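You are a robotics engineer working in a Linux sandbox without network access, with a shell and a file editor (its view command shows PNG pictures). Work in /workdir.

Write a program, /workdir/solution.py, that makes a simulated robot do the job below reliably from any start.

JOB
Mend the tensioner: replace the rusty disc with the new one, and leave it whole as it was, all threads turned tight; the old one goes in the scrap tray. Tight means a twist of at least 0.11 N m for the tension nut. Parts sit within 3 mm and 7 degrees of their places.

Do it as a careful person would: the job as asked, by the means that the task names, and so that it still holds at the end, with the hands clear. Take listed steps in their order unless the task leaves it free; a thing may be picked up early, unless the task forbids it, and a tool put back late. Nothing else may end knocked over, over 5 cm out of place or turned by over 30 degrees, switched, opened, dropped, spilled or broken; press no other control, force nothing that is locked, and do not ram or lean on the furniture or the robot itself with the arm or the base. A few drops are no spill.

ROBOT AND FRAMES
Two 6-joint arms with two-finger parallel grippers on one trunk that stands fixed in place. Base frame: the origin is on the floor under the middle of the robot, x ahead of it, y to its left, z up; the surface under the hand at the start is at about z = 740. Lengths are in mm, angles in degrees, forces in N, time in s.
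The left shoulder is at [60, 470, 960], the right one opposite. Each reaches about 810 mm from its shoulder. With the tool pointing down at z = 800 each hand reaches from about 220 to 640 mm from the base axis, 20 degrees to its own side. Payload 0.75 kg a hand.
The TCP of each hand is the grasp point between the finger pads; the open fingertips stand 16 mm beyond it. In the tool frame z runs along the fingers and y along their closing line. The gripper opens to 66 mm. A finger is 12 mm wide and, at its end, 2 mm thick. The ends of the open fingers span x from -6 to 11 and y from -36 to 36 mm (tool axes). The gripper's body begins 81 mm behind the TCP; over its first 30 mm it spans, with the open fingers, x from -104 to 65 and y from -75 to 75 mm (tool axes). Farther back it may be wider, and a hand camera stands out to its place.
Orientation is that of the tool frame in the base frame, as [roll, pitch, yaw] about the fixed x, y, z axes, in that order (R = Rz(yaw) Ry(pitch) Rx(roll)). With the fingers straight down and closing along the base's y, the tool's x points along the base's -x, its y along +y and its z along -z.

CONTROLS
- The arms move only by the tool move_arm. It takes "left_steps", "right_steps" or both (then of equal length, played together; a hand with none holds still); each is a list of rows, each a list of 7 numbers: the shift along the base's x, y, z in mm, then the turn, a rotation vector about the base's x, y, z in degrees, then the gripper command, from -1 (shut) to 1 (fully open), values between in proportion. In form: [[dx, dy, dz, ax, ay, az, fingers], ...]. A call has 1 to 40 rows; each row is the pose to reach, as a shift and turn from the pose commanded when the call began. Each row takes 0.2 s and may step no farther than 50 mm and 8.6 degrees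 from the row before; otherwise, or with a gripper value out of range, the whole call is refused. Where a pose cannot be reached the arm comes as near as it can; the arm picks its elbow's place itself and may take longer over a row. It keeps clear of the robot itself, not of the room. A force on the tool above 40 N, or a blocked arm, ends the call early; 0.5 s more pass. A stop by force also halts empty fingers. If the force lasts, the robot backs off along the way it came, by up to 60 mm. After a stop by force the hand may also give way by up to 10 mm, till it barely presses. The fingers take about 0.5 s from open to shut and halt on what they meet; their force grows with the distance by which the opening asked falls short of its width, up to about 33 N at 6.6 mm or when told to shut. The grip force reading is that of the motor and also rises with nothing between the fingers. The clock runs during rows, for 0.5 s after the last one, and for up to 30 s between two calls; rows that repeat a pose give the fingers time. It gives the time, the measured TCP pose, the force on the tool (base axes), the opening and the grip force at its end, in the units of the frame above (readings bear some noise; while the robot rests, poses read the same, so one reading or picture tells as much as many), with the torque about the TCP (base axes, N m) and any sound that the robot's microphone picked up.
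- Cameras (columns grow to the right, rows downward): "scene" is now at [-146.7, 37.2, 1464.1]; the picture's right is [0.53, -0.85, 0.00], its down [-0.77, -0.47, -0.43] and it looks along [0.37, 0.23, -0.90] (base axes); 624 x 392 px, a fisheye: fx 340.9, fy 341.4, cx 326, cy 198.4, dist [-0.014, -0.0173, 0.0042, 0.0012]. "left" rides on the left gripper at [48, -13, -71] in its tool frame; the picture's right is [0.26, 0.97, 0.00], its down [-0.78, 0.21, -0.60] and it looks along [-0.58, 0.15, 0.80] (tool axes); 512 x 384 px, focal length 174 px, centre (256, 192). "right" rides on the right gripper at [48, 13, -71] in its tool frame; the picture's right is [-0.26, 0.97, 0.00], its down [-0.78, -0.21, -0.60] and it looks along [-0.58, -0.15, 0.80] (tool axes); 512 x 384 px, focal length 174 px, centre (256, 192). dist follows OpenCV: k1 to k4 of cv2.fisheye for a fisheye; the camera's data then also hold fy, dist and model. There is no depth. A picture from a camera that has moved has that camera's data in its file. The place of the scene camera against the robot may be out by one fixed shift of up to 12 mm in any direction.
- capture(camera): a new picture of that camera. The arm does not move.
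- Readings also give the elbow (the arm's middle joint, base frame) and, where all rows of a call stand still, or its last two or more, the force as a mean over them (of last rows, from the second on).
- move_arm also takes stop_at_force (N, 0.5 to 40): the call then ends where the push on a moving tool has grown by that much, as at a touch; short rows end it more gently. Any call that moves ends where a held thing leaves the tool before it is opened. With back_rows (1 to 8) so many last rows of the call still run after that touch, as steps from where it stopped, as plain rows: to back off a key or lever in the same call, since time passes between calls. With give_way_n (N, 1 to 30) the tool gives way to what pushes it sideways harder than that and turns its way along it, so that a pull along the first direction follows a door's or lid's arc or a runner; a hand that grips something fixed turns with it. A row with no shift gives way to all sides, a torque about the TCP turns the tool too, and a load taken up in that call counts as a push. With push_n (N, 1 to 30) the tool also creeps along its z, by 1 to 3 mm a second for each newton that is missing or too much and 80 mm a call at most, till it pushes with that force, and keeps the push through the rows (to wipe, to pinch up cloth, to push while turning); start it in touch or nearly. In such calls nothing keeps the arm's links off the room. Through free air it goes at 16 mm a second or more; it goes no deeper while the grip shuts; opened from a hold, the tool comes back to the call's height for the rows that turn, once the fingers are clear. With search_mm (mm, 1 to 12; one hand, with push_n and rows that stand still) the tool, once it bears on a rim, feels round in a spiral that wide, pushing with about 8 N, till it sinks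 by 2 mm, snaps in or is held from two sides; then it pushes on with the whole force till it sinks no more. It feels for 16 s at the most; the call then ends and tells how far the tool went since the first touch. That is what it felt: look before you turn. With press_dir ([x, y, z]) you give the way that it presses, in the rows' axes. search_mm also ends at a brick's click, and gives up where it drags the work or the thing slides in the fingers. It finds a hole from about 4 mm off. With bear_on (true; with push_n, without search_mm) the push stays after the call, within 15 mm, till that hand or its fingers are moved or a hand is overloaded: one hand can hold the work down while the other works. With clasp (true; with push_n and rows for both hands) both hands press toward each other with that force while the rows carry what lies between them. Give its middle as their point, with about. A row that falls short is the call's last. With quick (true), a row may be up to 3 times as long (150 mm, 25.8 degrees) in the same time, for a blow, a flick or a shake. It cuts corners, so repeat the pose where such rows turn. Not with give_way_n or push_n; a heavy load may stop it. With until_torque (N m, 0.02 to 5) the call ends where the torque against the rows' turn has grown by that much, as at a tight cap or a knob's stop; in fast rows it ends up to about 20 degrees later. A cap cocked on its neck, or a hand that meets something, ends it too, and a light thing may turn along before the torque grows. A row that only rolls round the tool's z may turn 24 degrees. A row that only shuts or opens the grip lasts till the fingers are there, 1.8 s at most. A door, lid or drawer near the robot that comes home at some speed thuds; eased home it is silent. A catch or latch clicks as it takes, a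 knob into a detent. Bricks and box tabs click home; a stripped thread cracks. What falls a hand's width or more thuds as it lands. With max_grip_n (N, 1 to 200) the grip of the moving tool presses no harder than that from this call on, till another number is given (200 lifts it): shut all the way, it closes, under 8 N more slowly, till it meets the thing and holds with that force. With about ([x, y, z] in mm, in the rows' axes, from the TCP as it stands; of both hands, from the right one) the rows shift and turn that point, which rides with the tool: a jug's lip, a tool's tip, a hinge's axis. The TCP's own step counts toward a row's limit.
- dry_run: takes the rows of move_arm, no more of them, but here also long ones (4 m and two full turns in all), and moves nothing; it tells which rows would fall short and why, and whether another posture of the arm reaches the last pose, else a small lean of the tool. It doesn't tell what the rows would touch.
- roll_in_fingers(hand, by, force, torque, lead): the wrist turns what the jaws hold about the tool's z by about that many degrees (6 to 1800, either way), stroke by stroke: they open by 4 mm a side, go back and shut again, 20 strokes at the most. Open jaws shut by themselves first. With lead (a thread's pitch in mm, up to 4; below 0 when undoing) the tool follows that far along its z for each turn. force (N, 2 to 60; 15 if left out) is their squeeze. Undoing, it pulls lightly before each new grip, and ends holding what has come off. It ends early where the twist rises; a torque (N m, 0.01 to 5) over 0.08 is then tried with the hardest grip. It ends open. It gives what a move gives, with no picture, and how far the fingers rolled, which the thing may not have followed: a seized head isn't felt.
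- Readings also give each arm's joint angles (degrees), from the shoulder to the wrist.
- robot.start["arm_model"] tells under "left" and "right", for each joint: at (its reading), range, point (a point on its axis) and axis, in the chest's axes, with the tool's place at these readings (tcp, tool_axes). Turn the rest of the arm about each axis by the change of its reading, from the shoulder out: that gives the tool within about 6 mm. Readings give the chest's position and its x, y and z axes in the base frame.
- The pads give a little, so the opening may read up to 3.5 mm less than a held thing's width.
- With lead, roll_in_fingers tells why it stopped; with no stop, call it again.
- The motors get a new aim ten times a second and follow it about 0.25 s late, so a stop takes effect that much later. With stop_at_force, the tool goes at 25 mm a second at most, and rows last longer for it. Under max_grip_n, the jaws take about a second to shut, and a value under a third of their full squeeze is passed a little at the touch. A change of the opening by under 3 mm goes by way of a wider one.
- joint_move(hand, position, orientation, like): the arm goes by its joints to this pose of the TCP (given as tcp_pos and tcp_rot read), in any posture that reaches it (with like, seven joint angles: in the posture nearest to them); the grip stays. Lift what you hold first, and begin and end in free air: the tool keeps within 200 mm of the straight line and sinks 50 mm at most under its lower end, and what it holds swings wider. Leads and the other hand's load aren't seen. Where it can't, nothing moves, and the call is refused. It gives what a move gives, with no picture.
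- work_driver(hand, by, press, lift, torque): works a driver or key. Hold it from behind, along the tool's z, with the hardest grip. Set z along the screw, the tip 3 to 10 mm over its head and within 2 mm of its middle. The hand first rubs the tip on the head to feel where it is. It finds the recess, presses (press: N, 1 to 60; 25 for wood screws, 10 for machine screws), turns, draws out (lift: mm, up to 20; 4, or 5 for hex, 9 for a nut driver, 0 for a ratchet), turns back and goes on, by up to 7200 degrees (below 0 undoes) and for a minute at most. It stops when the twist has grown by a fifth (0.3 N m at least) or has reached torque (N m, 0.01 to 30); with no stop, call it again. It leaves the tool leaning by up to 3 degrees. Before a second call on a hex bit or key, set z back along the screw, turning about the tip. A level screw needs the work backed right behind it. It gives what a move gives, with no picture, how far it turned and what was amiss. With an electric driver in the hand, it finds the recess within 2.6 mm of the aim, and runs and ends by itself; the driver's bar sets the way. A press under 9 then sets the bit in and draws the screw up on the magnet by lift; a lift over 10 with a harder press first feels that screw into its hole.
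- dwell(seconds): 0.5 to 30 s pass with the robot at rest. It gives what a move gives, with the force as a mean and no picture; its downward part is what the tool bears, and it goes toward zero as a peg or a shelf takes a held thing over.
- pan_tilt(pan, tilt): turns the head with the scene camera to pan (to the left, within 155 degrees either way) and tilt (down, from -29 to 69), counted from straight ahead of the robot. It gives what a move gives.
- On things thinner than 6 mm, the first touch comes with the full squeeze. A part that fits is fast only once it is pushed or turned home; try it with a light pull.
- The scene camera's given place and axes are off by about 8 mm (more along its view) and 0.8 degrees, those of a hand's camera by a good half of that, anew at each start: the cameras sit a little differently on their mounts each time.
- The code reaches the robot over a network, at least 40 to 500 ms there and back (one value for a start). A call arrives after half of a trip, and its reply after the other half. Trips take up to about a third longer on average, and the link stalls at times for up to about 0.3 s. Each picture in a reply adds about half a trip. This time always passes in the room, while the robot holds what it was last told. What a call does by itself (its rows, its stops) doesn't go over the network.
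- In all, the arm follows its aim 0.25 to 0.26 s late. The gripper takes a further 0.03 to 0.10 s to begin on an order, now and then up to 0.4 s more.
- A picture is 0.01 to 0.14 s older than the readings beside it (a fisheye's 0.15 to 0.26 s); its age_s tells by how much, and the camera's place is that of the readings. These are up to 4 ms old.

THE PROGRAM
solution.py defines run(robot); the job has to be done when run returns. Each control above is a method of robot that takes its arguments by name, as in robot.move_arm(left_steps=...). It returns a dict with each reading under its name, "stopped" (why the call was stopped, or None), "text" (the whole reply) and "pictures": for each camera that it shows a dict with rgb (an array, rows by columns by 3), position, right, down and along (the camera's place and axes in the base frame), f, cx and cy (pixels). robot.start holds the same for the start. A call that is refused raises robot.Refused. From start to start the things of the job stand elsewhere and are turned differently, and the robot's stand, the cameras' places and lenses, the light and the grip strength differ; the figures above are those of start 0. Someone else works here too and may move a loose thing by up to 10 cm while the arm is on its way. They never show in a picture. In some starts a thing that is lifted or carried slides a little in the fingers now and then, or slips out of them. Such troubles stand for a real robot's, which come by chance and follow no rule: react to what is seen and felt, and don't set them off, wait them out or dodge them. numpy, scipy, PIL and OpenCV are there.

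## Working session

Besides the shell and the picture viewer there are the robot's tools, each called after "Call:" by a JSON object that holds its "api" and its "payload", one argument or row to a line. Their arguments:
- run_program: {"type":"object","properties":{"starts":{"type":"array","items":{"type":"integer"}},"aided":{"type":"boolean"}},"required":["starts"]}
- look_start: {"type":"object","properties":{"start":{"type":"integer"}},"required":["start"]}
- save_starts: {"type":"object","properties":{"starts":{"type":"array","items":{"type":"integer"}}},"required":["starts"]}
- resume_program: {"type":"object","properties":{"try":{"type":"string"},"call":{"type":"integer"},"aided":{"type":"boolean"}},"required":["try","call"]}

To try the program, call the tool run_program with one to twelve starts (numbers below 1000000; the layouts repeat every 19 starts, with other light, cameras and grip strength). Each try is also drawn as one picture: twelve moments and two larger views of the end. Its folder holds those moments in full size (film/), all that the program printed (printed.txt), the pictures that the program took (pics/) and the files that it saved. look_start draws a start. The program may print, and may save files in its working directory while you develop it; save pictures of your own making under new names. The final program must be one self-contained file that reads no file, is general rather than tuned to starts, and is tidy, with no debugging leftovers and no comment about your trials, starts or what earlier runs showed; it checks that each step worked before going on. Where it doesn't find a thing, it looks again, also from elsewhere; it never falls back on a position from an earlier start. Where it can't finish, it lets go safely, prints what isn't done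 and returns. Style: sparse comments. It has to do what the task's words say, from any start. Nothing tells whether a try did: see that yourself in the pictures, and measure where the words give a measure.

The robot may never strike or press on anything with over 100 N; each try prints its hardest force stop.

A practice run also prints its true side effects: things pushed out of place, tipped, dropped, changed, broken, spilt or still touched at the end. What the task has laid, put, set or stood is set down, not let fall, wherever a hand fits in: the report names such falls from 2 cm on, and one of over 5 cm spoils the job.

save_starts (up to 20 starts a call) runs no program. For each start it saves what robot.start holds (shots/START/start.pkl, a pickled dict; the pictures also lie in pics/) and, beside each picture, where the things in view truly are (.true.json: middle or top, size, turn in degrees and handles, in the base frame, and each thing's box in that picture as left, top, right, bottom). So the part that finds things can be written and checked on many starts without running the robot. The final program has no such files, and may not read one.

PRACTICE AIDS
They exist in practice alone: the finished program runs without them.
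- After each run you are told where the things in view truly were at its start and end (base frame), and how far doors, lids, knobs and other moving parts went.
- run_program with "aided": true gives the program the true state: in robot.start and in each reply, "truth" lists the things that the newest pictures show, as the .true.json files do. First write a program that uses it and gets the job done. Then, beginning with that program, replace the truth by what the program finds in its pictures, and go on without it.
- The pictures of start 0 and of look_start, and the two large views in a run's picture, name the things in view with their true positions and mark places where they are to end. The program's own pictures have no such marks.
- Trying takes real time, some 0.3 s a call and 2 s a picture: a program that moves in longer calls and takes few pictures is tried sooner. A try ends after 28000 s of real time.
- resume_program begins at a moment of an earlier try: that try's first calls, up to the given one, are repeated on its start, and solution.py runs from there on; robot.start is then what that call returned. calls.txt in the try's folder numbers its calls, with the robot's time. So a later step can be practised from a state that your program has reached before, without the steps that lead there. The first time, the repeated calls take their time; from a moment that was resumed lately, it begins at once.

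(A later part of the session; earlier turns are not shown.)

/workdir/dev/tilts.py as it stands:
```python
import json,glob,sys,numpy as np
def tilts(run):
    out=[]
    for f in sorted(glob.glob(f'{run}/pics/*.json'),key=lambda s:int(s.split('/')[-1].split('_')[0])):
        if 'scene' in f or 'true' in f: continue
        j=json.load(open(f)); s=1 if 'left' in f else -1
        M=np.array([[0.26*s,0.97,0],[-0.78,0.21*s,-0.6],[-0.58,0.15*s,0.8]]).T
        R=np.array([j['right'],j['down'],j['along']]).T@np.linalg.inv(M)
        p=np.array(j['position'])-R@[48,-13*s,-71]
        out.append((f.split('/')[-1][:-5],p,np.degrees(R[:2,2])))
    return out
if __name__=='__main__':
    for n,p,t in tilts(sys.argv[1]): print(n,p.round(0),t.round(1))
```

View /tmp/m.png

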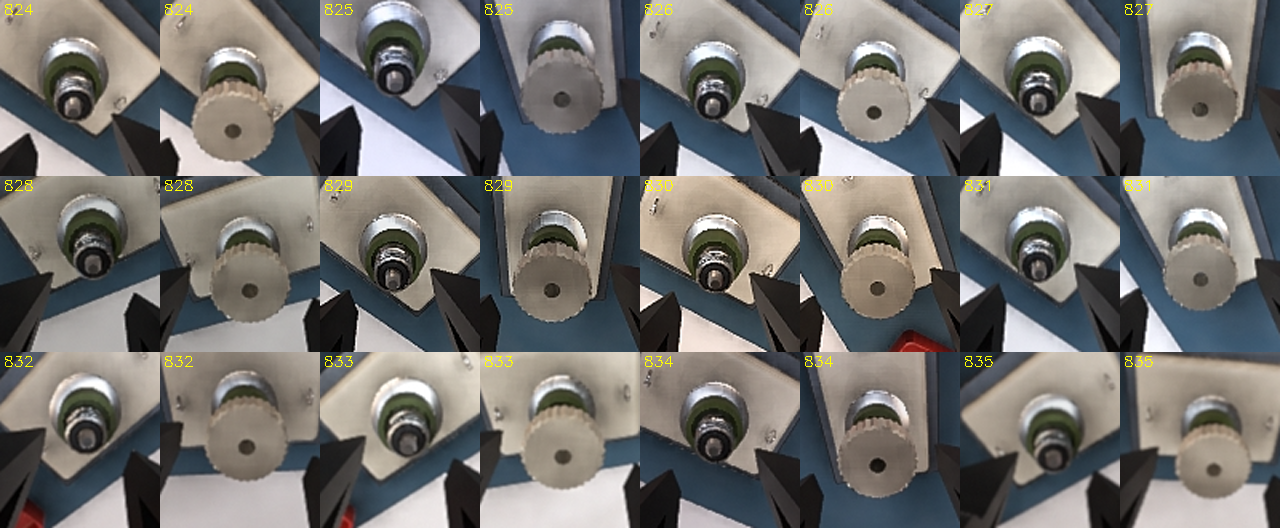

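```bash
cd /workdir && python3 - <<'E'
import sys,cv2,numpy as np; sys.path.insert(0,'dev')
from tilts import tilts
r='runs/073_start827'; t=tilts(r)[2:]
h=[i for i,x in enumerate(t) if x[1][2]>915][-1]
tiles=[]
for n,p,_ in [t[20]]+t[h-3:h-1]+t[h:h+2]:
    print(n,p.round(0))
    im=cv2.resize(cv2.imread(f'{r}/pics/{n}.png')[0:300,106:406],(256,256)); cv2.putText(im,n[:3],(3,14),0,0.5,(0,255,255),1); tiles.append(im)
cv2.imwrite('/tmp/m.png',np.hstack(tiles))
E
```

```text
103_right [265. -68. 803.]
195_right [267. -73. 803.]
198_right [267. -74. 894.]
202_right [306. -23. 923.]
205_right [264.  23. 798.]
```

View /tmp/m.png

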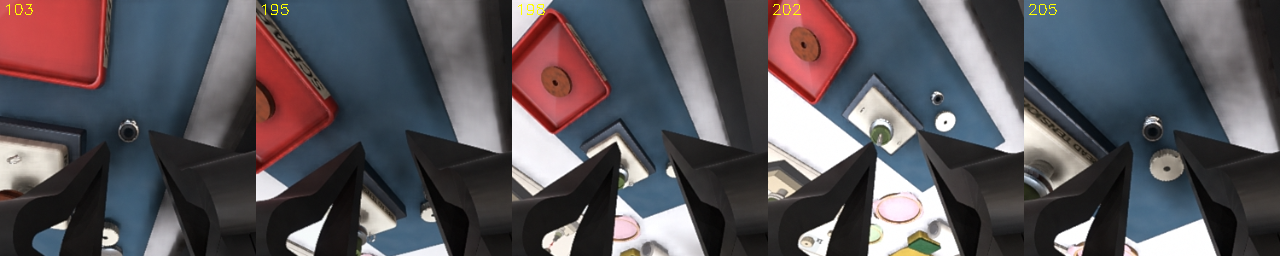

